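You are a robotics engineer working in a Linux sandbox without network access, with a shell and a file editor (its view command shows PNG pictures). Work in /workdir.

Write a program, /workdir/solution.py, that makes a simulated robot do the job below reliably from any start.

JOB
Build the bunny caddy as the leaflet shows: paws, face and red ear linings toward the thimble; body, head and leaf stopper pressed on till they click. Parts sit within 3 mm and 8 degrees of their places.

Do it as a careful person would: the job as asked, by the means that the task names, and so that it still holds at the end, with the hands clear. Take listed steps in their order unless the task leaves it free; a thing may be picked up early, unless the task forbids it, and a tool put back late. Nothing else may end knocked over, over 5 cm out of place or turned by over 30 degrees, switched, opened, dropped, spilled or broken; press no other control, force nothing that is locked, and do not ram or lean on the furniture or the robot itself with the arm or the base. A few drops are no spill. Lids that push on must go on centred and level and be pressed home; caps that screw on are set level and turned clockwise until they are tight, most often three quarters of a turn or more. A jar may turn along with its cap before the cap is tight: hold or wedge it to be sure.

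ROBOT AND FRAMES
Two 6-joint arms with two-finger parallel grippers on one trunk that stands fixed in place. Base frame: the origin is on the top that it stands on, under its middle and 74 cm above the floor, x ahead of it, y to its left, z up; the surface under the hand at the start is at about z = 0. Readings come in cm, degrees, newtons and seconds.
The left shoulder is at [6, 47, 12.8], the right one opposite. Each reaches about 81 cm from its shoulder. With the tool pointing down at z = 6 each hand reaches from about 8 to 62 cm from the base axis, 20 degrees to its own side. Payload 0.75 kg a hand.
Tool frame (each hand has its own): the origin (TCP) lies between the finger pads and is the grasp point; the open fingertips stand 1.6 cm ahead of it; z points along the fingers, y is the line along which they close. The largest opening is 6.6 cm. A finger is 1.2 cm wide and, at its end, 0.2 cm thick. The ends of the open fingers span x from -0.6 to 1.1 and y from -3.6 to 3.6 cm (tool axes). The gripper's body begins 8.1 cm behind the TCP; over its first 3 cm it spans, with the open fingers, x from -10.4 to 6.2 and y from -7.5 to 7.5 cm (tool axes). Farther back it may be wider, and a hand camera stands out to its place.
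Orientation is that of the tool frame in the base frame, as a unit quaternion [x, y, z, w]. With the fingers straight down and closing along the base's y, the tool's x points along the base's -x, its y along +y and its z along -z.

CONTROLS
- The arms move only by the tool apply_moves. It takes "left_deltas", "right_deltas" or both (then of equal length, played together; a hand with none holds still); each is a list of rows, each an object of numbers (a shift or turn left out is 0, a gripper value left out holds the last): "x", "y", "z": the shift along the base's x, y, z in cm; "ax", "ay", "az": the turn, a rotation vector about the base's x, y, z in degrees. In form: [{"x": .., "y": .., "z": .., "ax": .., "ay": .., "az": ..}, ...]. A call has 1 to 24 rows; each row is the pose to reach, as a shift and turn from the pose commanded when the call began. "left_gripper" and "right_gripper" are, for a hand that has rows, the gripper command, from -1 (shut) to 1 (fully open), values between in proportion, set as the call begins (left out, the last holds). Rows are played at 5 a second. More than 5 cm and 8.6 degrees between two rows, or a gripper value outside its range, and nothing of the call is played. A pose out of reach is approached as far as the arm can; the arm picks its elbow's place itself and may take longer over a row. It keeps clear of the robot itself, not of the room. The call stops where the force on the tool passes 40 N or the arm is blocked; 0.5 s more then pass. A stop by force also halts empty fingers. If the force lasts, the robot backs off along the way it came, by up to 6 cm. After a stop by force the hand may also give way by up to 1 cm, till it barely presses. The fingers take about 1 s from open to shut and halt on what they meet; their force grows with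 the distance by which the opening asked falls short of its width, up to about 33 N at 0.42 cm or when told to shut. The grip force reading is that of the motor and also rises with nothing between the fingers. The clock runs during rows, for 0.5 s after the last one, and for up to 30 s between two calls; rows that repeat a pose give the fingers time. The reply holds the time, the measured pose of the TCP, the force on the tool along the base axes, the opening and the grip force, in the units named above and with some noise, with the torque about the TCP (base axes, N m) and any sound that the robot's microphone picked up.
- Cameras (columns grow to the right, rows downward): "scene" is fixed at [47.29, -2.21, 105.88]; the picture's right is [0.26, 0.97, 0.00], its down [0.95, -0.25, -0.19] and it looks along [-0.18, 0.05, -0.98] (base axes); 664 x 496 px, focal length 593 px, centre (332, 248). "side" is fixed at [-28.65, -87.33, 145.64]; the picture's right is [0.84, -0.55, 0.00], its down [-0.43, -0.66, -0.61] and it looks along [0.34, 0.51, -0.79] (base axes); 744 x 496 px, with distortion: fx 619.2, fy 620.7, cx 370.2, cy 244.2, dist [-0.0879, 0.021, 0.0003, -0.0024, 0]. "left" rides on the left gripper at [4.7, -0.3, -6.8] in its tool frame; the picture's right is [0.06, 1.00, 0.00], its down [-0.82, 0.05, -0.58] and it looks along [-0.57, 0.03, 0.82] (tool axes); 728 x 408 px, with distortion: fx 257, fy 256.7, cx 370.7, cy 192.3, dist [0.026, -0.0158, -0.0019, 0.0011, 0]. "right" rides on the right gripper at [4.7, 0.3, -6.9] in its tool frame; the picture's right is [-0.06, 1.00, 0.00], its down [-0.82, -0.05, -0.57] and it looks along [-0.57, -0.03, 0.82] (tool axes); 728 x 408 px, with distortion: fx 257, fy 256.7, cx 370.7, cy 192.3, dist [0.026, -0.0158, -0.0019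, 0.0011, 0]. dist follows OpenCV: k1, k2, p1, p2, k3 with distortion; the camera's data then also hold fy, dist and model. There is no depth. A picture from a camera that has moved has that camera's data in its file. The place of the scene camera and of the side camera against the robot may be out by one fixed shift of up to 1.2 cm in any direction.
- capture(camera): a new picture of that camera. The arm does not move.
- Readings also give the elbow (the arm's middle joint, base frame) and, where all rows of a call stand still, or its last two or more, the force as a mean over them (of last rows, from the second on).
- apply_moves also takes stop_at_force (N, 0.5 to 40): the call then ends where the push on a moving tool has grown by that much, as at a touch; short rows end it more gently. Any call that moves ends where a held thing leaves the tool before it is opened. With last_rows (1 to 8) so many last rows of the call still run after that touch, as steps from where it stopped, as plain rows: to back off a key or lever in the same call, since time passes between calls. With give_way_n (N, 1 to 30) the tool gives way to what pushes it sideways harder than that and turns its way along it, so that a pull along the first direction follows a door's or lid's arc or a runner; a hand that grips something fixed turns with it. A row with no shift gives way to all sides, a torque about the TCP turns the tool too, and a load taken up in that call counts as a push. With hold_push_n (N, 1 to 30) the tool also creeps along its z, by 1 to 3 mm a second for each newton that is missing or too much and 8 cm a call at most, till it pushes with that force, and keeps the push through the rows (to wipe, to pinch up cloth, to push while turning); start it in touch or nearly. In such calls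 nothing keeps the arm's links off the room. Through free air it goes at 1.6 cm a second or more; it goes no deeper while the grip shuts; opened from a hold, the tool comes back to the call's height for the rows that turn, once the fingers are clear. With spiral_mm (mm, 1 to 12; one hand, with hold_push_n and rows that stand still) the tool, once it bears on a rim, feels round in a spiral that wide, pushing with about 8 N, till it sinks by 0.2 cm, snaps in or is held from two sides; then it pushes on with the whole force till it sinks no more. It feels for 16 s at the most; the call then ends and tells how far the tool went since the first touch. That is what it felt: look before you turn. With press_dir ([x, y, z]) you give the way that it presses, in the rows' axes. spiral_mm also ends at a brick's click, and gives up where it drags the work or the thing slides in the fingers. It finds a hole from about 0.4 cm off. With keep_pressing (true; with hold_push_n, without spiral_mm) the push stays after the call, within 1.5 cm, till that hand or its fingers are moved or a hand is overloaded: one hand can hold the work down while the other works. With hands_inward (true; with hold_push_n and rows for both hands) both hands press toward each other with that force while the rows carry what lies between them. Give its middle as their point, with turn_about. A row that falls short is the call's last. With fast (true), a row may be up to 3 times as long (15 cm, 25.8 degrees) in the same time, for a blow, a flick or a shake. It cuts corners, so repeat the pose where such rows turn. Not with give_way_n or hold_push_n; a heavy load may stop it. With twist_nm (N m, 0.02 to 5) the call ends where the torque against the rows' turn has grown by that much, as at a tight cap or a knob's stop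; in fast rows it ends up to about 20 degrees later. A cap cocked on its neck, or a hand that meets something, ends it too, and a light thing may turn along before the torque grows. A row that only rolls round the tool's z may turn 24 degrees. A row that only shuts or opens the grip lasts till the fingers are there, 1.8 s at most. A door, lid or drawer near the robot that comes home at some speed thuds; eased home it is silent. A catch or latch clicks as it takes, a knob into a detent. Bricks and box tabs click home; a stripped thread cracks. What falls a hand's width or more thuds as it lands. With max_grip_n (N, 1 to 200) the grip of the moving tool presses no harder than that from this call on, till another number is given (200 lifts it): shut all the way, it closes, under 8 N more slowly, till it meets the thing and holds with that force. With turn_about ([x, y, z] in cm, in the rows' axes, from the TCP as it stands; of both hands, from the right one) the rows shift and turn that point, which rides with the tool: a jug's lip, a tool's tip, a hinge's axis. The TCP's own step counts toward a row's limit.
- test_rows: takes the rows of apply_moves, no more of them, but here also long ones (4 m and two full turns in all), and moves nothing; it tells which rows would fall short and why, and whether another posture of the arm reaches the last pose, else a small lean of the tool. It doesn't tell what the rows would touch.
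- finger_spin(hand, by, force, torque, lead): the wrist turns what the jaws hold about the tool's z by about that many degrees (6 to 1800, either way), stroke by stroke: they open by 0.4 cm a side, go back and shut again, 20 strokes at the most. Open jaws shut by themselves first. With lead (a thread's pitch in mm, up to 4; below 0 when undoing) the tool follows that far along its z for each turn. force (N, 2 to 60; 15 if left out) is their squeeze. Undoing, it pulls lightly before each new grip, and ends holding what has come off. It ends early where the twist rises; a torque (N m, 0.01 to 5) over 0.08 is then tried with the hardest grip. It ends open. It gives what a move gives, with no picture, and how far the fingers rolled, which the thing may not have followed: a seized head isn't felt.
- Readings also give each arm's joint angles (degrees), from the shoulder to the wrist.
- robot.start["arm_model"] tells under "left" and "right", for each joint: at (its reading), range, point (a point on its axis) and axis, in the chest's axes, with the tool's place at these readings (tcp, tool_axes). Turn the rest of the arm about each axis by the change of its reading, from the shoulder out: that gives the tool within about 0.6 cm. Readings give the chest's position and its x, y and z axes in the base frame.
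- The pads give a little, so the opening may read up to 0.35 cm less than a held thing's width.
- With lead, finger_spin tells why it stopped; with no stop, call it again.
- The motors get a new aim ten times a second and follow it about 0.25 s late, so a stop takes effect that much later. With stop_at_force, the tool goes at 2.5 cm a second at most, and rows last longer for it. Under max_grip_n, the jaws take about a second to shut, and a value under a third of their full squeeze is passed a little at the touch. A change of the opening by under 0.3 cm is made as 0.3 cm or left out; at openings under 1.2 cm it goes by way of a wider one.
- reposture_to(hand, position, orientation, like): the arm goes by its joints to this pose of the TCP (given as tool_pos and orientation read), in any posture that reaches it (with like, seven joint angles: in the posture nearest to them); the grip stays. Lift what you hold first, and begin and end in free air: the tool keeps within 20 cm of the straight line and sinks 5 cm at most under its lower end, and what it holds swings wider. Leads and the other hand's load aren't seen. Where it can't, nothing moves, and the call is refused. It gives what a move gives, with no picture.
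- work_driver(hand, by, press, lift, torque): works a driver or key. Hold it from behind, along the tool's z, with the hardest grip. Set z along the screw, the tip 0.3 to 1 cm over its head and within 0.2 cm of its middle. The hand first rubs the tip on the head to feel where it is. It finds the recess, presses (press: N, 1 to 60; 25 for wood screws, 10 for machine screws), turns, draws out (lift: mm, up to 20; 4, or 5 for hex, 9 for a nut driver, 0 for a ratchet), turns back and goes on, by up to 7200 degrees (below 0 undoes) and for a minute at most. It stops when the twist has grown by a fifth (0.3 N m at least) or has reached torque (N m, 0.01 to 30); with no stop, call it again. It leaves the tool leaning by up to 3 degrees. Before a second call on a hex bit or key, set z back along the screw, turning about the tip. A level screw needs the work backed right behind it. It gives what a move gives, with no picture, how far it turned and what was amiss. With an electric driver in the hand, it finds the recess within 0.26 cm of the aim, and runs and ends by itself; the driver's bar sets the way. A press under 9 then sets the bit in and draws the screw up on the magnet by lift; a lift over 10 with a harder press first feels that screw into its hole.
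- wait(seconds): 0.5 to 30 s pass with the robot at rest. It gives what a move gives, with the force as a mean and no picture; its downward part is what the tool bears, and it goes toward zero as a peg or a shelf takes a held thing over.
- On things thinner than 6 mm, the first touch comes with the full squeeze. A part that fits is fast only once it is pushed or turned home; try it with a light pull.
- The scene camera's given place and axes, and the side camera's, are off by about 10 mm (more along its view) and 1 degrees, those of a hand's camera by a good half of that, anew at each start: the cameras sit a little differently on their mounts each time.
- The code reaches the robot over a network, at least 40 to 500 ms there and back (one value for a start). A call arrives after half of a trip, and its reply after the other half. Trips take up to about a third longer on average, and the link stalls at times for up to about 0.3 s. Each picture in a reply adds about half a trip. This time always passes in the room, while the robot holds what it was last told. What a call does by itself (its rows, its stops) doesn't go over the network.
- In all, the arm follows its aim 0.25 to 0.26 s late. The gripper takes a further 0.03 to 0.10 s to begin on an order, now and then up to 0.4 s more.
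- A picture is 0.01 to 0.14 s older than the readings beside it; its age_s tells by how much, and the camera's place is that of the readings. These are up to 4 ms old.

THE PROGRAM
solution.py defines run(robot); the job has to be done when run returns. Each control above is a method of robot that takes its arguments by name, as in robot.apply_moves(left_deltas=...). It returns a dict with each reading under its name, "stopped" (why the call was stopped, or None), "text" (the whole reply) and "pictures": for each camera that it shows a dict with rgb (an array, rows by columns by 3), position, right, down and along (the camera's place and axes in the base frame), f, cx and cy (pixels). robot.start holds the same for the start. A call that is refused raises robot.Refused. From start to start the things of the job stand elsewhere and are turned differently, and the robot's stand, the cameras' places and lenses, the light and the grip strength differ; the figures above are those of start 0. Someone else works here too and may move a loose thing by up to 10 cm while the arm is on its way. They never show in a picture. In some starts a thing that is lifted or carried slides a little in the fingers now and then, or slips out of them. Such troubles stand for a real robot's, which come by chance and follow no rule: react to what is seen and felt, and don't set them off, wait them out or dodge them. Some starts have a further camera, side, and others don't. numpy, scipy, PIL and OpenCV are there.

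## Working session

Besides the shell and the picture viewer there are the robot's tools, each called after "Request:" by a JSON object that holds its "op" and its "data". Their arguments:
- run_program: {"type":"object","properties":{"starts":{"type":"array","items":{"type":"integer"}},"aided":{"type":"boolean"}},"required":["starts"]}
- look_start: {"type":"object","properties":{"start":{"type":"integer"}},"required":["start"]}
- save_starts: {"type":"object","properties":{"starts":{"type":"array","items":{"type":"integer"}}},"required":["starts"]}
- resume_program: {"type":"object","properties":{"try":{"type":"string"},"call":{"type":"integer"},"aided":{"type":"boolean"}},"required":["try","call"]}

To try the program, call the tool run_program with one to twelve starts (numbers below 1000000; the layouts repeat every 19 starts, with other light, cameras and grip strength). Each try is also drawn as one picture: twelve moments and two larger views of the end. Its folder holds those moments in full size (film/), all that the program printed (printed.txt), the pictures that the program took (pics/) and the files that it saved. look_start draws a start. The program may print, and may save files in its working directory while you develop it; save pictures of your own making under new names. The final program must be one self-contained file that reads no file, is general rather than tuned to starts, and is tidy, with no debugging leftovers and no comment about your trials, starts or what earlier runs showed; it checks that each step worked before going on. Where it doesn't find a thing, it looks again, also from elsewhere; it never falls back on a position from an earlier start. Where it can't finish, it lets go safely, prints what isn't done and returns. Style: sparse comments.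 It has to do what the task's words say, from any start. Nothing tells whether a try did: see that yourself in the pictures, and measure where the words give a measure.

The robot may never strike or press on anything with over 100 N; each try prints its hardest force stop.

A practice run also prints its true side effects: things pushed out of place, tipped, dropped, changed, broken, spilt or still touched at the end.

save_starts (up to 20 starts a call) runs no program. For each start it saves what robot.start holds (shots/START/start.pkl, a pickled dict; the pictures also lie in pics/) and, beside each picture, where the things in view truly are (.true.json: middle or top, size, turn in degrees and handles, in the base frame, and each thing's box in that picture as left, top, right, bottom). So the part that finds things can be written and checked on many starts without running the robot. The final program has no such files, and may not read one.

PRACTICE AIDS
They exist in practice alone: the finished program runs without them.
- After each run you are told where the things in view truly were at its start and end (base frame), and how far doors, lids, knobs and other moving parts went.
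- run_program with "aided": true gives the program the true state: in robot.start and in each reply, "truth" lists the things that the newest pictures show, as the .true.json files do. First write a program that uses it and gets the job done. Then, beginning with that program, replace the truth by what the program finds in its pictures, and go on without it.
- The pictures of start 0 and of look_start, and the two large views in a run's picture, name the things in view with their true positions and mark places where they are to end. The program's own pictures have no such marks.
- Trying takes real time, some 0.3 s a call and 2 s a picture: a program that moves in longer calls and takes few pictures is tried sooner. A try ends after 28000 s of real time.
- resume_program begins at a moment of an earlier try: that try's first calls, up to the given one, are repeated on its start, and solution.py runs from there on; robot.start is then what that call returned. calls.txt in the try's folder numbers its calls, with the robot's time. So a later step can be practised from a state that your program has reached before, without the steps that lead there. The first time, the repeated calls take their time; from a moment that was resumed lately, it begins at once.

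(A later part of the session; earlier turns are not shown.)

```bash
cd /workdir && cat find.py
```

```text
from calib import *


# ---------------------------------------------------------------- finding things

class Mosaic:
    """What several views show above a patch of the table."""

    STEP = 0.5

    def __init__(self, views, solids=(), low=(-6, -66), high=(68, 66)):
        self.views, self.solids, self.low = views, solids, np.array(low, float)
        self.xs, self.ys = (np.arange(a, b, self.STEP) for a, b in zip(low, high))
        self.layers = {}

    def layer(self, z):
        """For each view: the cells it shows at height z, their pixels, colours and weights."""
        if z not in self.layers:
            X = grid(self.xs, self.ys, [z])
            self.layers[z] = []
            for view in self.views:
                cells = np.flatnonzero(norm(X - view.eye) < min(55, 3 * view.eye[2]))
                cells = cells[view.shows(X[cells])]
                rays = X[cells] - view.eye
                cells = cells[cast_all(self.solids, view.eye, unit(rays))[0] > norm(rays) - 2]
                uv = view.pixels(X[cells])
                self.layers[z].append((view, cells, X[cells], view.colours(uv), 25 / np.maximum(norm(X[cells] - view.eye), 20)))
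        return self.layers[z]

    def mean(self, z, judge):
        total, weight = np.zeros((2, len(self.xs) * len(self.ys)))
        for view, cells, X, F, w in self.layer(z):
            total[cells] += w * judge(view, X, F)
            weight[cells] += w
        return (total / (weight + 0.4)).reshape(len(self.xs), -1)

    def votes(self, paint, z):
        return self.mean(z, lambda view, X, F: likeness(F, paint))

    def ball_votes(self, radius, z):
        def ringed(view, X, F):
            score = np.zeros(len(X))
            cream = likeness(F, CREAM) > 0.3
            X = X[cream, None]
            u = unit(np.cross(X - view.eye, view.pose[:3, 1] + 0.01))
            v = unit(np.cross(X - view.eye, u))
            a = 2 * np.pi * spaced(12, 1)[:, None]
            ring = u * np.cos(a) + v * np.sin(a)
            A, B = (view.colours(view.pixels(X + r * ring)) for r in (radius - 0.4, radius + 0.5))
            edge = np.clip((contrast(A, B) - 0.03) / 0.12, 0, 1) * likeness(A, CREAM)
            score[cream] = np.sqrt(edge * np.roll(edge, 6, 1)).mean(1)
            return score

        return self.mean(z, ringed)

    def peaks(self, layers, size, least, most):
        blob = np.max([gaussian_filter(votes, 0.35 * size / self.STEP) - 0.7 * gaussian_filter(votes, 1.6 * size / self.STEP)
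                       for votes in layers], 0)
        i, j = np.nonzero((blob == maximum_filter(blob, 7)) & (blob > least))
        order = np.argsort(-blob[i, j])[:most]
        return np.c_[self.xs[i], self.ys[j]][order]

    def plan(self, probes, yaws, z):
        """The score and pose at which probes (paint, weight, points) agree best with the table, best first."""
        maps = [self.votes(paint, z).astype('f4') for paint, _, _ in probes]
        best, turned = np.full(maps[0].shape, -9.0), np.zeros(maps[0].shape)
        for yaw in yaws:
            score = 0
            for votes, (_, weight, points) in zip(maps, probes):
                cells = np.rint(np.array(points) @ rz(yaw)[:2, :2].T / self.STEP).astype(int) + 55
                kernel = np.zeros((111, 111), 'f4')
                np.add.at(kernel, tuple(cells.T), weight / len(cells))
                score = score + cv2.filter2D(votes, -1, kernel, borderType=cv2.BORDER_CONSTANT)
            turned, best = np.where(score > best, yaw, turned), np.maximum(score, best)
        i, j = np.nonzero(best == maximum_filter(best, 31))
        return [pose([self.xs[i[k]], self.ys[j[k]], 0], rz(turned[i[k], j[k]])) for k in np.argsort(-best[i, j])]


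def frame(w, h, n=9):
    s = np.linspace(-0.5, 0.5, n)
    return np.vstack([grid(s * w, [-h / 2, h / 2]), grid([-w / 2, w / 2], s * h)])


BASE_PLAN = [(MINT, 1, frame(19, 11)), (MINT, -1, frame(23.5, 15)), (MINT, -0.3, [CARROT_HOLE, THIMBLE_PEG, BODY_PEG])]
BOARD_PLAN = [(FELT, 1, frame(21.5, 19.5)), (FELT, -1, frame(25, 23)), (FELT, -0.5, frame(11, 1.5) + [0, 7]),
              (BROWN, 0.5, frame(11, 1.5) + [0, 7])]
LEAFLET_PLAN = [(WHITE, 1, grid(np.arange(-20, 21, 2), [0.7, 1.5])), (WHITE, -1, grid(np.arange(-20, 21, 2), [-0.7, -2])),
                (WHITE, -0.3, grid([-22, 22], [0.7, 1.5]))]


def nearest_views(views, point, solids, most):
    def shows(view):
        rays = point + grid(*[(-0.7, 0.7)] * 3) - view.eye
        return (view.shows(rays + view.eye) & (cast_all(solids, view.eye, unit(rays))[0] > norm(rays) - 2.5)).mean() > 0.6

    return sorted(filter(shows, views), key=lambda view: norm(view.eye - point))[:most]


def fit_flat(thing, guesses, views, others=()):
    """Puts a thing that lies flat at the best of the guesses, refined; tells the score."""
    found = []
    for thing.pose in guesses:
        seen = sorted(views, key=lambda view: -view.shows(at(thing.pose, thing.shape.cloud)).mean()
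                      / norm(view.eye - at(thing.pose, thing.shape.middle)))[:5]
        score = Fit({thing: FLAT}, seen, others, (10, 7, 4, 3, 2), STILL).score[thing]
        found.append((score, thing.pose))
    score, thing.pose = max(found, key=lambda pair: pair[0])
    return score


HEAD_MARKS = np.array([(-SLOT_X, 0, 2.33), (SLOT_X, 0, 2.33), (-0.98, -2.33, 0.78), (0.98, -2.33, 0.78), (0, 0, -2.2),
                       (0, -2.75, 0)])


def head_turns(centre, views, solids, rotations):
    """The rotations, best first, by how well the head's slots, eyes, hole and nose then match the views."""
    out = HEAD_MARKS @ np.swapaxes(rotations, 1, 2)
    score = np.zeros(len(rotations))
    for view in views:
        X = centre + out
        plain = np.median(view.colours(view.pixels(centre + grid(*[(-1.2, 0, 1.2)] * 3)))[:, 0])
        F = view.colours(view.pixels(X))
        there = np.clip((plain - F[..., 0] - 0.25) / 0.45, 0, 1)
        there[:, -1] = np.clip((F[:, -1, 1] - 0.14) / 0.1, 0, 1)
        facing = np.clip((unit(out) * unit(view.eye - X)).sum(-1) * 3 - 0.3, 0, 1)
        score += ((there - 0.35) * facing * view.shows(X) * (X[..., 2] > 0.6)) @ [1.5, 1.5, 1, 1, 1.5, 1]
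    return rotations[np.argsort(-score)]


def identify(part, xy, views, others, levels):
    """Puts the part in the pose near xy that fits the views best; tells the score."""
    solids = [(thing.shape, thing.pose) for thing in others]
    seen = nearest_views(views, np.r_[xy, levels[-1] + 1.5], solids, 4)
    if not seen:
        return 0
    poses = np.array([part.resting(xy, R) for R in part.rests])
    steps = np.arange(-1.6, 1.7, 0.4)
    shifts = grid(steps, steps, levels)
    scores = match(part.shape, poses, shifts, seen[:3], solids)
    merit, found = scores.max(1), [(0, None)]
    for _ in range(4):
        i = merit.argmax()
        if merit[i] < max(0.6 * scores.max(), 0.04):
            break
        part.pose = shifted(poses[i], shifts[scores[i].argmax()])
        found.append((settle_pose(part, seen, others), part.pose))
        merit[angle(poses[:, :3, 2], poses[i, :3, 2]) < 40] = 0
    score, part.pose = max(found, key=lambda pair: pair[0])
    return score


def settle_pose(part, views, others):
    """Refines a part's pose, trying the ways it may be turned in itself; tells the score."""
    def refined(T, reaches, give=LOOSE):
        part.pose = T
        return Fit({part: give}, views, others, reaches, STILL).score[part], part.pose

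    solids = [(thing.shape, thing.pose) for thing in others]
    found = [refined(part.pose, (8, 6, 4, 3, 2))]
    T = part.pose
    if part.shape is HEAD:
        centre = at(T, part.blob)
        for rotations in (rz(np.arange(0, 360, 3)), Rotation.random(20000, random_state=0).as_matrix()):
            R = head_turns(centre, views, solids, rotations)[0]
            found.append(refined(pose(centre - R @ part.blob, R), (4, 3, 2)))
    elif part.shape is BODY:
        rolled = [T @ pose(R=rz(a)) for a in range(0, 360, 10)]
        found.append(refined(best_match(BODY, rolled, np.zeros((1, 3)), views, solids, 0.15), (5, 4, 3, 2)))
    score, T = max(found, key=lambda pair: pair[0])
    plumb = UP * np.sign(T[2, 2])
    if angle(T[:3, 2], plumb) < 20:
        R, middle = swing(T[:3, 2], plumb) @ T[:3, :3], at(T, part.shape.middle)
        level = refined(pose(middle - R @ part.shape.middle, R), (4, 3, 2), np.array([3, 3, 3, 0.1, 0.1, 20]))
        if level[0] > score - 0.05:
            score, T = level
    part.pose = T
    return score


def candidates(part, mosaic):
    if part.shape is HEAD:
        return mosaic.peaks([mosaic.ball_votes(2.6, z) for z in (2.3, 3.1)], 1.2, 0.04, 10)
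    layers = [mosaic.votes(part.paint, z) ** 2 for z in (1.2, 2.3, 3.1, 4.5)]
    return mosaic.peaks(layers, part.shape.half.min() + 0.5, 0.02, 6)


def height_at(solids, xy):
    depth = cast_all(solids, np.r_[xy, 50], -UP[None])[0][0]
    return max(0, 50 - depth)


def search(part, mosaic, others, places):
    """Puts the part where the mosaic's views show it best, trying the poses places first; tells the score."""
    solids = [(thing.shape, thing.pose) for thing in others]
    ground = [(t.shape, t.pose) for t in others if not isinstance(t, Part) and t.shape is not LEAFLET]
    found = [(0, None)]
    for place in places:
        part.pose = place
        score = settle_pose(part, nearest_views(mosaic.views, at(place, part.shape.middle), solids, 4), others)
        if norm(part.pose[:3, 3] - place[:3, 3]) < 1.2:
            found.append((score + 0.2, part.pose))
    for xy in candidates(part, mosaic):
        if max(score for score, _ in found) > 0.7:
            break
        if any(isinstance(t, Part) and t.shape.distance(at(inv(t.pose), np.c_[[xy] * 3, (1.5, 3, 5)])).min() < -0.2
               for t in others):
            continue
        levels = np.unique([round(height_at(ground, xy + d), 1) for d in grid(*[(-1.5, 0, 1.5)] * 2)])
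        score = identify(part, xy, mosaic.views, others, levels[levels < 2.6] if levels[0] < 2.6 else [DECK])
        if score and -0.6 < at(part.pose, part.shape.cloud)[:, 2].min() < 3.2:
            found.append((score, part.pose))
    score, part.pose = max(found, key=lambda pair: pair[0])
    return score


class Scout:
    """Finds the things on the table, and finds them again when they are not where they were."""

    CLUTTER = (Shape(Hull(grid([-10, 70], [-70, 70], [0, 8.5]))), np.eye(4))
    BEYOND = (Shape(Hull([(x, y, z) for x, z in ((43, 0), (57, 29), (80, 0), (80, 29)) for y in (-35, 35)])), np.eye(4))

    def __init__(self, rig):
        self.rig = rig
        self.base, self.leaflet = Thing('base', BASE), Thing('leaflet', LEAFLET)
        self.boards = [Thing('bunny board', BUNNY_BOARD), Thing('notions board', NOTIONS_BOARD)]
        self.parts = kit(self.base)
        rig.things = [self.base, self.leaflet, *self.boards, *self.parts]
        rig.unknown = [self.CLUTTER, self.BEYOND]
        cells = grid(np.arange(0, 61, 3), np.arange(-57, 58, 3), [2])
        self.cells = cells[gaps(rig.fixtures, cells, 0) > 1]

    def others(self, *things):
        return [t for t in self.rig.things if t.pose is not None and t not in things]

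    def covered(self, view):
        distance = norm(self.cells - view.eye)
        return view.shows(self.cells) & (distance < min(42, 2 * view.eye[2]))

    def sweep(self, arm, views, weight, count):
        """Adds up to count views of the cells that weigh most and have been seen least."""
        rig, cells = self.rig, self.cells
        rig.park(rig.other(arm))
        for _ in range(count):
            want = weight * 0.35 ** sum(map(self.covered, views)) * (cells[:, 1] * arm.chain.side > -8)
            if want.sum() < 0.04 * weight.sum():
                break
            targets = cells[rig.random.choice(len(cells), 200, p=want / want.sum())]
            q = rig.viewpoints(arm, targets, (22, 36), (45, 88))[:300]
            framed, distance = in_sight(arm, q, cells)
            eyes = (arm.tool(q) @ arm.mount)[:, :3, 3]
            framed &= distance < np.minimum(42, 2 * eyes[:, 2:])
            best = np.argsort(-(framed @ want))[:20]
            value = np.array([(framed[k] & (cast_all(rig.fixtures + arm.bulk(q[k])[1:], eyes[k], unit(cells - eyes[k]))[0]
                                            > distance[k])) @ want for k in best])
            if len(best) and rig.go_to_one(arm, q[best[np.argsort(0.03 * effort(arm, q[best]) - value / (value.max() + 1e-9))]]):
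                views.append(rig.capture(arm))

    def spot_leaflet(self, views):
        if fit_flat(self.leaflet, Mosaic(views).plan(LEAFLET_PLAN, np.arange(-110, -69, 2), 0)[:2], views) < 0.3:
            self.leaflet.pose = None

    def spot_boards(self, views):
        """Finds the boards that are unknown or have moved; the parts on them move along."""
        known = {}
        for board in self.boards:
            known[board] = board.pose
            if board.pose is not None:
                fit = Fit({board: FLAT / 10}, views[-8:], self.others(board), (4, 3, 2), STILL)
                board.pose = None if fit.count[board] > 60 and fit.score[board] < 0.3 else known[board]
        lost = [board for board in self.boards if board.pose is None]
        guesses = Mosaic(views).plan(BOARD_PLAN, np.arange(0, 360, 4), BOARD_TOP)[:3] if lost else []
        fits = [(fit_flat(board, [T], views, self.others(*lost)), board, board.pose) for board in lost for T in guesses]
        for board in lost:
            board.pose = None
        for score, board, T in sorted(fits, key=lambda fit: -fit[0]):
            if score > 0.4 and board.pose is None and all(
                    other.pose is None or norm(other.pose[:3, 3] - T[:3, 3]) > 18 for other in self.boards):
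                board.pose = T
        for board in lost:
            if known[board] is not None:
                board.pose = known[board] if board.pose is None else board.pose
                for part in self.parts:
                    if part.pose is not None and not part.holder and (
                            np.abs(at(inv(known[board]) @ part.pose, part.shape.middle)[:2]) < board.shape.half[:2]).all():
                        part.pose = board.pose @ inv(known[board]) @ part.pose

    def usual_places(self, part):
        """Where the part may stand half hidden: on its seat once it has been handled, or an ear in the rack."""
        places, rack = [], self.boards[0].pose
        if part.last is not None and part.on.pose is not None:
            places.append(part.goal)
        if part.shape is EAR and rack is not None:
            places += [rack @ pose([x, 7, BOARD_TOP]) for x in (-3.5, 3.5)]
        twins = [other.pose[:3, 3] for other in self.others(part) if other.shape is part.shape]
        return [T for T in places if all(norm(T[:3, 3] - twin) > 1.2 for twin in twins)]

    def close_views(self, part):
        """Two close views of where the part is thought to be, by the nearer arm that can take them."""
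        rig, views = self.rig, []
        for arm in sorted(rig.arms, key=lambda arm: -arm.chain.side * part.pose[1, 3]):
            for _ in range(2 - len(views)):
                rig.park(rig.other(arm))
                view = rig.watch(arm, at(part.pose, part.shape.probes), [view.eye for view in views], (part,), (13, 26), (35, 88))
                views += [view] * (view is not None)
        return views

    def spot_parts(self, parts, views, sure):
        """Finds these parts in the views; a find that scores under sure is looked at closely before it is believed."""
        screens = [(t.shape, t.pose) for t in self.others() if t is self.leaflet]
        mosaic = Mosaic(views[:], screens)
        for part in sorted(parts, key=lambda part: (part.shape in (HEAD, THIMBLE)) + 2 * (part.shape is EAR)):
            for _ in range(2):
                score = search(part, mosaic, self.others(part), self.usual_places(part))
                if score > sure + 0.1 * (part.shape in (HEAD, EAR)):
                    break
                close = self.close_views(part) if score > 0.25 else []
                if close and settle_pose(part, close, self.others(part)) > 0.36:
                    break
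                part.pose = None
                if not close:
                    break
                views += close
                mosaic = Mosaic(views[:], screens)

    @contextmanager
    def wary(self):
        """Keeps the hands above anything that may stand where it isn't known to."""
        rig = self.rig
        for arm in rig.arms:
            rig.park(arm)
        rig.unknown = [self.CLUTTER] + [self.BEYOND] * (self.leaflet.pose is None)
        try:
            yield
        finally:
            rig.unknown = [self.BEYOND] * (self.leaflet.pose is None)

    def survey(self):
        with self.wary():
            self.base.pose, views = Calibration(self.rig).run()
            for count in (7, 3, 3, 3):
                for arm in self.rig.arms:
                    self.sweep(arm, views, np.ones(len(self.cells)), count)
                if self.leaflet.pose is None:
                    self.spot_leaflet(views)
                self.spot_boards(views)
                self.spot_parts([part for part in self.parts if part.pose is None], views, 0.42)
                if all(thing.pose is not None for thing in self.rig.things):
                    return

    def forget(self, part):
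        part.last = at(part.placed(self.rig.tools()), part.shape.middle)
        if part.holder:
            part.holder.load = None
        part.pose = part.holder = None

    def look_round(self, last):
        """Takes more and more views, in widening circles round last."""
        views, away = [], norm(self.cells[:, :2] - last[:2])
        for reach, count in ((10, 3), (22, 3), (200, 7), (200, 4)):
            weight = np.exp(-(away / reach) ** 2)
            arms = [arm for arm in self.rig.arms if arm.load is None]
            for arm in sorted(arms, key=lambda arm: -arm.chain.side * (weight @ self.cells[:, 1]))[:1 + (reach > 10)]:
                self.sweep(arm, views, weight, count)
            yield views

    def find(self, part):
        with self.wary():
            for views in self.look_round(self.base.pose[:3, 3] if part.last is None else part.last):
                self.spot_boards(views)
                self.spot_parts([part], views, 1)
                if part.pose is not None:
                    return
        raise Trouble(f'the {part.name} was not found')

    def find_base(self):
        last = self.base.pose
        with self.wary():
            for views in self.look_round(last[:3, 3]):
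                found = Mosaic(views).plan(BASE_PLAN, np.arange(0, 180, 4), DECK)[:1]
                if fit_flat(self.base, [T @ pose(R=rz(a)) for T in found for a in (0, 180)], views) > 0.4:
                    return
                self.base.pose = last
        raise Trouble('the caddy base was not found')

    def spots(self, part):
        """Bare places on the table with room round them, the best first."""
        xy = grid(np.arange(14, 46, 2.0), np.arange(-40, 41, 2.0))
        solids = self.rig.solids((part,)) + self.rig.fixtures
        room = gaps(solids, np.c_[xy, np.full(len(xy), 0.4)], 0, within=9)
        score = room - 0.08 * np.abs(xy[:, 1]) - 0.05 * np.abs(xy[:, 0] - 26)
        for _ in range(4):
            best = score.argmax()
            if room[best] > part.shape.radius + 1:
                yield xy[best]
            score[norm(xy - xy[best]) < 12] = -99
```

```bash
cd /workdir && cat calib.py grip.py devrun.py d2.py b sm.sh
```

```text
from rig import *


# ---------------------------------------------------------------- calibration

LOOSE = np.array([3, 3, 3, 20, 20, 20])
FLAT = np.array([1, 1, 0.002, 0.01, 0.01, 5])
STILL = (1e-4, 1e-4)


def best_match(shape, poses, shifts, views, others=(), blur=0.25):
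    scores = match(shape, poses, shifts, views, others, blur)
    i, j = np.unravel_index(scores.argmax(), scores.shape)
    return shifted(poses[i], shifts[j])


def spot_base(view):
    """A first guess at the base from its mint top, front and back either way."""
    xs, ys = np.arange(5, 55, 0.5), np.arange(-35, 35, 0.5)
    X = grid(xs, ys, [DECK])
    mint = (likeness(view.colours(view.pixels(X)), MINT) > 0.3) & view.shows(X)
    mint = cv2.morphologyEx(mint.reshape(len(xs), -1).astype('u1'), cv2.MORPH_OPEN, np.ones((5, 5), 'u1'))
    count, labels, stats, _ = cv2.connectedComponentsWithStats(mint)
    if count < 2 or stats[1:, 4].max() < 400:
        return []
    centre, (w, h), turned = cv2.minAreaRect(X[labels.ravel() == 1 + stats[1:, 4].argmax(), :2].astype('f4'))
    return [pose([*centre, 0], rz(turned + (0 if w > h else 90) + flip)) for flip in (0, 180)]


def sight_base(view, guess):
    """The base's pose as this view alone has it, and the fit's score."""
    poses = [shifted(guess @ pose(R=rz(a)), UP * z) for a in np.arange(-9, 10, 4.5) for z in (-2, 0, 2)]
    steps = np.arange(-5, 5.1, 0.7)
    base = Thing('base', BASE, best_match(BASE, poses, grid(steps, steps, [0]), [view], blur=0.7))
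    fit = Fit({base: LOOSE}, [view], reaches=(12, 9, 6, 4, 3, 2, 2), sway=STILL)
    return base.pose, fit.score[base] * (fit.count[base] > 60)


class Calibration:
    """Finds each arm's faults, and the base's place, from how the base looks to the hand cameras."""

    NOISE = np.repeat([0.03, 0.12], 3)

    def __init__(self, rig):
        self.rig, self.base, self.sightings, self.views = rig, None, [], []
        self.information = np.diag(np.r_[1 / DOUBT, 1 / DOUBT, 0.01, 0.01, 0.01] ** 2)
        self.misfit = np.zeros(0)

    def rows(self, arm, q):
        J = np.zeros((6, 2 * len(DOUBT) + 3))
        first = self.rig.arms.index(arm) * len(DOUBT)
        J[:, first:first + len(DOUBT)] = arm.sensitivity(q, self.base[:3, 3])
        J[[0, 1, 5], [-3, -2, -1]] = -1
        return J / self.NOISE[:, None]

    def solve(self):
        arms = self.rig.arms
        stiffness = np.r_[1 / DOUBT, 1 / DOUBT, 0.01, 0.01, 0.01] ** 2
        for width in (300, 100, 30, 10, 6, 6, 6):
            H, g = np.diag(stiffness), -stiffness * np.r_[arms[0].fault, arms[1].fault, 0, 0, 0]
            misfit = []
            for arm, q, seen in self.sightings:
                J, r = self.rows(arm, q), offset(self.base, arm.tool(q) @ arm.mount @ seen) / self.NOISE
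                w = 1 / (1 + (r @ r) / width ** 2)
                H += w * J.T @ J
                g += w * J.T @ r
                misfit.append(norm(r))
            step = np.linalg.solve(H, g)
            for arm, change in zip(arms, np.split(step[:-3], 2)):
                arm.correct(arm.fault + change)
            self.base = nudged(self.base, np.r_[step[-3:-1], 0, 0, 0, step[-1]])
        self.information, self.misfit = H, np.array(misfit)

    def find_base(self, arm):
        for target in ((30, 0, 0), (30, 12, 0), (30, -12, 0), (20, 0, 0), (40, 0, 0)):
            q = self.rig.viewpoints(arm, target, (30, 36), (55, 85), off_axis=(50, 56))
            if self.rig.go_to_one(arm, q[np.argsort(effort(arm, q))]):
                view = self.rig.capture(arm, calibrated=False)
                T, score = max((sight_base(view, guess) for guess in spot_base(view)), key=lambda found: found[1],
                               default=(None, 0))
                if score > 0.35:
                    self.base = pose(T[:3, 3] * [1, 1, 0], rz(azimuth(T[:3, 0])))
                    self.sightings.append((arm, view.q, inv(view.pose) @ T))
                    return
        raise Trouble('the caddy base was not found')

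    def add_view(self, arm):
        """Takes the view of the base that tells the most for the least travel."""
        outline = at(self.base, [(*p, DECK) for p in rounded(23, 15, 3, 3)] + [(0, 0, DECK)])
        q = self.rig.viewpoints(arm, at(self.base, [0, 0, DECK]), (17, 30), (40, 88))
        q = q[in_sight(arm, q, outline)[0].mean(1) > 0.75][:120]
        spread = np.linalg.inv(self.information)
        gain = np.array([np.linalg.slogdet(np.eye(6) + J @ spread @ J.T)[1] for J in (self.rows(arm, a) for a in q)])
        if not self.rig.go_to_one(arm, q[np.argsort(0.4 * effort(arm, q) - gain)]):
            return
        view = self.rig.capture(arm, calibrated=False)
        T, score = sight_base(view, self.base)
        if score > 0.35:
            self.sightings.append((arm, view.q, inv(view.pose) @ T))
            self.views.append((arm, view))
            self.solve()

    def good(self, arm):
        return sum(a is arm and misfit < 5 for (a, _, _), misfit in zip(self.sightings, self.misfit))

    def run(self):
        self.find_base(self.rig.arms[0])
        for arm in self.rig.arms:
            for _ in range(12):
                self.add_view(arm)
                if self.good(arm) >= 7:
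                    break
            self.rig.park(arm)
        if min(map(self.good, self.rig.arms)) < 6:
            raise Trouble('the views of the base do not agree')
        for arm, view in self.views:
            view.pose = view.reckoned = arm.tool(view.q) @ arm.mount
        return self.base, [view for _, view in self.views]
from find import *


# ---------------------------------------------------------------- choosing a grip

STANDOFF, LIFT, PAD_X, TIGHT = 4.0, 3.0, 0.25, 0.7


def levelled(T):
    """T turned about its own axis so that its y lies level."""
    return T @ pose(R=rz(azimuth(T[2, :3])))


def spun_like(T, other):
    """T turned about its own axis to match other as nearly as it can."""
    return pose(T[:3, 3], swing(other[:3, 2], T[:3, 2]) @ other[:3, :3])


class Grips:
    """Tool poses in a part's frame. Rows are kinds of grip; columns are turns that look alike on a round part."""

    def __init__(self, rig, part):
        self.rig, self.part, self.margin = rig, part, 0.05
        shape, holds = part.shape, range(len(part.holds))
        turns = np.arange(0, 360, {EAR: 90, BODY: 10}.get(shape, 15))
        if shape is HEAD:
            kinds = grid(holds, [0.4], np.arange(0, 151, 12), np.arange(0, 360, 30))
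        elif shape is EAR:
            kinds = grid(holds, (0.4, 0.8, 1.1, 1.35, 1.5, 1.65, 1.8), np.arange(0, 101, 4), (0, 180))
        else:
            kinds = grid(holds, (0.4, 0.8, 1.1, 1.35), np.arange(0, 151, 7.5), (0, 180))
        kinds = np.c_[np.array(part.holds)[kinds[:, 0].astype(int)], kinds[:, 1:]]
        if shape in (THIMBLE, SPOOL, STOPPER):
            kinds = np.vstack([kinds, grid([shape.half[2]], [shape.high[2]], (0.8, 1.1), [90], (90, -90))])
        columns = 1 if part.faced else len(turns)
        height, width, depth, tilt, roll = np.repeat(kinds, len(turns), 0).T
        poses = (pose(UP * height[:, None], leaning(np.tile(turns, len(kinds)), tilt, roll))
                 @ pose(-PAD_X * X_AXIS - UP * depth[:, None]))

        def room(solid, more, back=0):
            return gaps([(solid, np.eye(4))], at(poses, hand_centres(width + more) - UP * back), HAND[:, 3]).min(1)

        snug = room(shape, 0.3)
        fits = (snug > -0.05) & (snug < 0.4) & (room(shape, TIGHT, 1.5) > 0.05) & (room(shape, TIGHT, 3) > 0.05)
        cost = 0.4 * depth + 1.0 * (np.abs(roll) == 90) * (shape is not HEAD) + 1.5 * (width > 1) * (shape is EAR)
        if shape is BODY:
            cost += 5 * np.maximum(0.1 - room(Shape(*shape.pieces[1:]), -0.25), 0)
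        self.poses, self.fits = poses.reshape(-1, columns, 4, 4), fits.reshape(-1, columns)
        self.height, self.width, self.cost = height[::columns], width[::columns], cost[::columns]

    def held(self):
        """The one grip that the part is held with now."""
        hold, columns = copy(self), self.poses.shape[1]
        hold.poses = (pose(R=rz(np.arange(columns) * 360 / columns)) @ inv(self.part.pose))[None]
        hold.fits, hold.cost, hold.width = np.ones((1, columns), bool), np.zeros(1), np.array([self.part.holder.gap])
        hold.margin = -0.2
        return hold

    def rate(self, arm, T, seating=False):
        """How well each kind of grip suits the arm with the part at T, and the tool's pose in its best turn."""
        part = self.part
        tools = (T if part.faced else levelled(T)) @ self.poses
        tilt = angle(tools[..., :3, 2], -UP)
        valid = self.fits & (tilt < min(100, 56 + 6 * T[2, 3])) & (np.abs(tools[..., 2, 1]) < 0.45)
        rise = T[:3, 2] * (LIFT + part.depth) if seating else UP * LIFT
        ways = np.stack([tools[valid], tools[valid] @ pose(-UP * STANDOFF), shifted(tools[valid], rise)], 1)
        q = arm.joints(ways)
        room = arm.chain.room(q).min(1)
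        free = (room > 2 + 5 * self.margin) & (np.abs(q - q[:, :1]).max((1, 2)) < 50)
        clear, gap = np.full(len(q), 9.0), self.width[np.nonzero(valid)[0]] + TIGHT
        for k in range(3):
            clear[free] = np.minimum(clear[free], self.rig.clearance(arm, q[free, k], gap[free], (part,), alone=True))
            free &= clear > self.margin
        score = np.full(valid.shape, -np.inf)
        score[valid] = np.where(free, 2.5 * np.minimum(clear - 0.5, 0) + np.minimum(room / 25 - 1, 0), -np.inf)
        score -= (tilt / (50 if seating else 70)) ** 2 + 2 * np.abs(tools[..., 2, 1]) + self.cost[:, None]
        best, rows = score.argmax(1), np.arange(len(score))
        return score[rows, best], tools[rows, best]


class Move:
    """One carry by an arm: the tool's poses at its two ends, and how good it is."""

    def __init__(self, arm, here, there, seating):
        total = here[0] + there[0]
        self.kind = total.argmax()
        self.arm, self.score, self.seating = arm, total[self.kind], seating
        self.pick, self.place = here[1][self.kind], there[1][self.kind]


def stable(part):
    """The ways in which a part may be put down."""
    upright = rests(0, rolls=range(0, 360, 45) if part.faced else (0,))
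    if part.shape is HEAD:
        return upright + rests(60, rolls=(0, 180), step=60)
    lying = {BODY: rests(101.5, rolls=(-38, -142), step=45), THIMBLE: rests(95, step=30), SPOOL: rests(90, step=30),
             EAR: rests(90, rolls=(90, -90), step=45), CUSHION: rests(90, step=30), CARROT: rests(85, step=30), STOPPER: rests(85, step=30)}.get(part.shape, [])
    return lying if part.shape in (CARROT, STOPPER) else upright + lying


def plan(grips, lying, spots):
    """The next carry: to the seat if one grip serves well, else to a resting place from which one does."""
    part, arms = grips.part, grips.rig.arms
    here = [grips.rate(arm, lying, part.engaged()) for arm in arms]
    seat = [grips.rate(arm, part.goal, seating=True) for arm in arms]

    def link(a, b, seating=False):
        return max((Move(*ends, seating) for ends in zip(arms, a, b)), key=lambda move: move.score)

    best = link(here, seat, True)
    best_score, stops = best.score, []
    for xy in spots:
        if best_score > -4.5:
            break
        for R in stable(part):
            stops.append([grips.rate(arm, part.resting(xy, R)) for arm in arms])
            first = link(here, stops[-1])
            score = 0.4 * first.score + link(stops[-1], seat).score - 1
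            if score > best_score:
                best, best_score = first, score
    if best_score == -np.inf:
        onward = [link(stop, seat).score for stop in stops]
        for stop in stops:
            first = link(here, stop)
            if first.score > -np.inf:
                score = first.score + max(link(stop, second).score + rest for second, rest in zip(stops, onward))
                if score > best_score:
                    best, best_score = first, score
    return best if best_score > -np.inf else None
from job import *
import pickle, time, os
np.set_printoptions(precision=2,suppress=True,linewidth=220)
class Tap:
    "counts calls, logs replies"
    def __init__(s,robot,first=0): s.r=robot; s.start=robot.start; s.n=first; s.log=[]; s.pics=[]; s.tag=''; s.truth=[]; s.Refused=robot.Refused
    def __getattr__(s,k):
        f=getattr(s.r,k)
        def call(**a):
            r=f(**a); s.n+=1
            new=r.get('truth') or []; s.truth=[t for t in s.truth if t['name'] not in [u['name'] for u in new]]+new
            s.log.append(dict(n=s.n,k=k,tag=s.tag,a=a,r={x:y for x,y in r.items() if x not in('pictures','arm_model')}))
            if k=='capture':
                rig=s.job.rig; np.save(f'p{len(s.pics)}.npy',r['pictures'][a['camera']]['rgb'])
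                s.pics.append(dict(n=s.n,cam=a['camera'],pic={k:v for k,v in r['pictures'][a['camera']].items() if k!='rgb'},fault=[x.fault for x in rig.arms],truth=r.get('truth'),q=[x.q for x in rig.arms],gap=[x.gap for x in rig.arms],tag=s.tag,things=things_of(s.job)))
            return r
        return call
def things_of(job): return {t.name:(t.pose,t.holder and t.holder.name) for t in job.rig.things}
def state_of(job,**more):
    return dict(things=things_of(job),arms=[{k:getattr(a,k) for k in('fault','gains','lag','command','q','gap','given_mount')} for a in job.rig.arms],done=[p.name for p in job.done],clicked=[p.clicked for p in job.parts],**more)
def restore(job,st):
    for a,d in zip(job.rig.arms,st['arms']):
        for k,v in d.items(): setattr(a,k,v)
        a.correct(a.fault); a.load=None
        if np.ndim(a.lag)>1: a.lag=LAG
    for t in job.rig.things:
        t.pose,h=st['things'][t.name]; t.holder=h and job.rig.arms[h=='right']
        if h: t.holder.load=t
    job.done=[p for p in job.parts if p.name in st['done']]
    for p,c in zip(job.parts,st['clicked']): p.clicked=c
    job.rig.unknown=[]
def slim(start): return {k:v for k,v in start.items() if k!='pictures'}|{'pictures':{n:{k:v for k,v in start['pictures'][n].items() if k!='rgb'} for n in('left','right')}}
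def begin(robot,src=None):
    "src=(run,checkpoint name)"
    if src:
        d=pickle.load(open(f'/workdir/runs/{src[0]}/ck.pkl','rb')); st=d['ck'][src[1]]
        tap=Tap(robot,st['n']); tap.start=d['start']
    else: tap=Tap(robot); tap.start=slim(robot.start)
    job=Job(tap); tap.job=job; tap.ck={}; tap.t0=time.time()
    if src: restore(job,st); tap.st=st
    return tap,job
def mark(tap,name,**more):
    tap.ck[name]=state_of(tap.job,n=tap.n,**more); tap.tag=name
    pickle.dump(dict(start=tap.start,ck=tap.ck),open('ck.pkl','wb')); tap.say(f'[{name}] t {time.time()-tap.t0:.0f} cpu {time.process_time():.0f}')
def finish(tap):
    arms=tap.job.rig.arms
    pickle.dump(dict(log=tap.pics,calls=tap.log,start=tap.start,fault=[a.fault for a in arms],gains=[a.gains for a in arms],base=tap.job.base.pose,things=things_of(tap.job)),open('log.pkl','wb'))
def instrument(tap,job):
    "dev logging to a file"
    rig=job.rig; F=open('dev.txt','w',buffering=1)
    def say(*a): print(f'{tap.n:4d} p{len(tap.pics):<3d}',*a,file=F)
    tap.say=say
    def wrap_(obj,name,after):
        f=getattr(obj,name)
        def g(*a,**k):
            n=tap.n; pre=[t.pose for t in a if isinstance(t,Thing)]
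            try: r=f(*a,**k)
            except Trouble as e: say(name,'TROUBLE',e); raise
            after(r,n,pre,*a,**k); return r
        setattr(obj,name,g)
    def tr(p):
        if p.pose is None: return 'LOST'
        c=at(p.placed(rig.tools()),p.shape.middle); ts=[t for t in tap.truth if t['name']==TN.get(p.name)]
        if not ts: return ''
        t=min(ts,key=lambda t:norm(t['centre']-c)); return (t['centre'],t['yaw'],t['tilt'])
    wrap_(rig,'servo',lambda r,n,pre,arm,T,tol,point=(0,0,0),rounds=0: say('  servo',tap.n-n,at(arm.tool(),point)-at(T,point),offset(arm.tool(),T)[3:].round(1)) if r>3 else None)
    def trace(arm,n): 
        for c in tap.log[len(tap.log)-(tap.n-n):]:
            r=c['r']; T=pose(r[arm.name+'_tool_pos'],Rotation.from_quat(r[arm.name+'_orientation']).as_matrix())
            yield arm.tool(arm.chain.joints(T)),r.get(arm.name+'_mean force',r[arm.name+'_force'])
    def sunk(r,n,pre,arm,T,axis,tip,mouth,floor,force):
        e=[(at(t,tip)-at(T,tip),f) for t,f in trace(arm,n)]
        say(f'  sink mouth {mouth} -> {r:.2f} rot',offset(arm.tool(),T)[3:].round(1),'h/side/Fz',' '.join(f'{100*d@axis:.0f}/{100*norm(d-d@axis*axis):.0f}/{f[2]:.0f}' for d,f in e),rig.heard)
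    def pushed(r,n,pre,arm,tip):
        e=list(trace(arm,n)); say('  push z/Fz',' '.join(f'{100*(at(t,tip)-at(e[0][0],tip))[2]:.0f}/{f[2]:.0f}' for t,f in e),'moved',at(e[-1][0],tip)-at(e[0][0],tip),offset(e[-1][0],e[0][0])[3:].round(1),rig.heard)
    wrap_(rig,'sink',sunk); wrap_(rig,'push',pushed)
    fits=[]; init=Fit.__init__
    def init2(s,*a,**k): init(s,*a,**k); fits[:]=[s]
    Fit.__init__=init2
    def dd(p,pre): return offset(p.pose,pre[0]) if p.pose is not None and pre[0] is not None else ''
    wrap_(job,'measure',lambda r,n,pre,p,views: say('  measure',len(views),np.array([*fits[0].score.values()]),'n',np.array([*fits[0].count.values()]).astype(int),'d',dd(p,pre),'BASE MOVED'*(r is None)))
    wrap_(job,'regard',lambda r,n,pre,p,views: say('  regard',len(views),r,f'{fits[0].score[p]:.2f} n {fits[0].count[p]:.0f} d',dd(p,pre)))
    wrap_(job,'confirm',lambda r,n,pre,p,views: say('  confirm',len(views),f'{fits[0].score[p]:.2f}',dd(p,pre),'at',at(p.pose,p.shape.middle).round(1),f'tilt {angle(p.pose[:3,2],UP):.0f}',tr(p)))
    wrap_(job,'pick',lambda r,n,pre,g,m: say('pick',g.part.name,r,m.arm.name,'seat' if m.seating else 'REST',f'score {m.score:.1f} tilts {angle(m.pick[:3,2],-UP):.0f} {angle(m.place[:3,2],-UP):.0f} h {g.height[m.kind]} cost {g.cost[m.kind]:.2f} w {g.width[m.kind]} gap {m.arm.gap}'))
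    wrap_(job,'inspect',lambda r,n,pre,p,v: say('inspect',p.name,p.pose is not None and (p.misfit(),bool(p.in_place())),p.clicked,tr(p)))
    wrap_(job,'put_down',lambda r,n,pre,g,c: say('put_down',g.part.name,at(g.part.pose,g.part.shape.middle).round(1)))
    wrap_(job,'insert',lambda r,n,pre,g,c: say('INSERT FAILED',g.part.name) if not r else None)
    wrap_(job,'advance',lambda *a: None)
    wrap_(job,'mount',lambda r,n,pre,p: mark(tap,p.name))
    wrap_(job,'review',lambda *a: mark(tap,'review'))
    wrap_(job.scout,'find',lambda r,n,pre,p: say('FOUND',p.name,at(p.pose,p.shape.middle).round(1),f'tilt {angle(p.pose[:3,2],UP):.0f}',tr(p)))
    wrap_(job.scout,'close_views',lambda r,n,pre,p: say('  close look',p.name,at(p.pose,p.shape.middle).round(1),len(r)))
    def surveyed(*a):
        for p in rig.things:
            if p.pose is None: say('SURVEY missed',p.name); continue
            t=tr(p); c=at(p.pose,p.shape.middle)
            if t and (norm(c-t[0])>1.6 or abs(angle(p.pose[:3,2],UP)-t[2])>15): say('SURVEY wrong',p.name,c.round(1),f'tilt {angle(p.pose[:3,2],UP):.0f}',t)
        mark(tap,'survey')
    wrap_(job.scout,'survey',surveyed)
def drive_all(robot,src=None,first=None):
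    import traceback
    tap,job=begin(robot,src); instrument(tap,job)
    try:
        try:
            if not src: job.scout.survey()
            if first: first(tap,job)
            job.build()
        except job.mishaps as e: print('Stopped:',str(e)[:200]); tap.say('STOPPED',e)
        job.withdraw()
        print('done',len(job.done),'calls',tap.n,'pics',len(tap.pics))
    except Exception: traceback.print_exc(limit=-2); tap.say('CRASH',traceback.format_exc())
    finally: finish(tap)
TN={'body':'bunny body','collar':'bunny collar','head':'bunny head','thimble':'thimble','spool':'wooden spool','pincushion':'pincushion','carrot':'carrot needle tube','leaf stopper':'leaf stopper','left ear':'wooden ear','right ear':'wooden ear','base':'caddy base'}
from devrun import *
def run(robot): drive_all(robot)
./build.sh geo.py kin.py parts.py vision.py arm.py rig.py calib.py find.py grip.py job.py "$@"
# sm.sh NNN : notable lines of each try
for d in runs/$1_start*; do echo "== ${d#runs/} $(tail -1 $d/dev.txt | cut -c1-60)"; grep -E "TROUBLE|FAILED|FOUND|SURVEY|STOPPED|CRASH|MOVED|LOST|REST|put_down| False (left|right)|close look|False\) (True|False)|regard . False" $d/dev.txt | grep -v "advance TROUBLE the .* is not where\|pick TROUBLE\|find TROUBLE\|confirm TROUBLE xx" | cut -c1-${2:-150} | awk '{k=$0; sub(/^ *[0-9]+ p[0-9]+ */,"",k); if(seen[k]++<2) print}' | head -${3:-25}; done
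```

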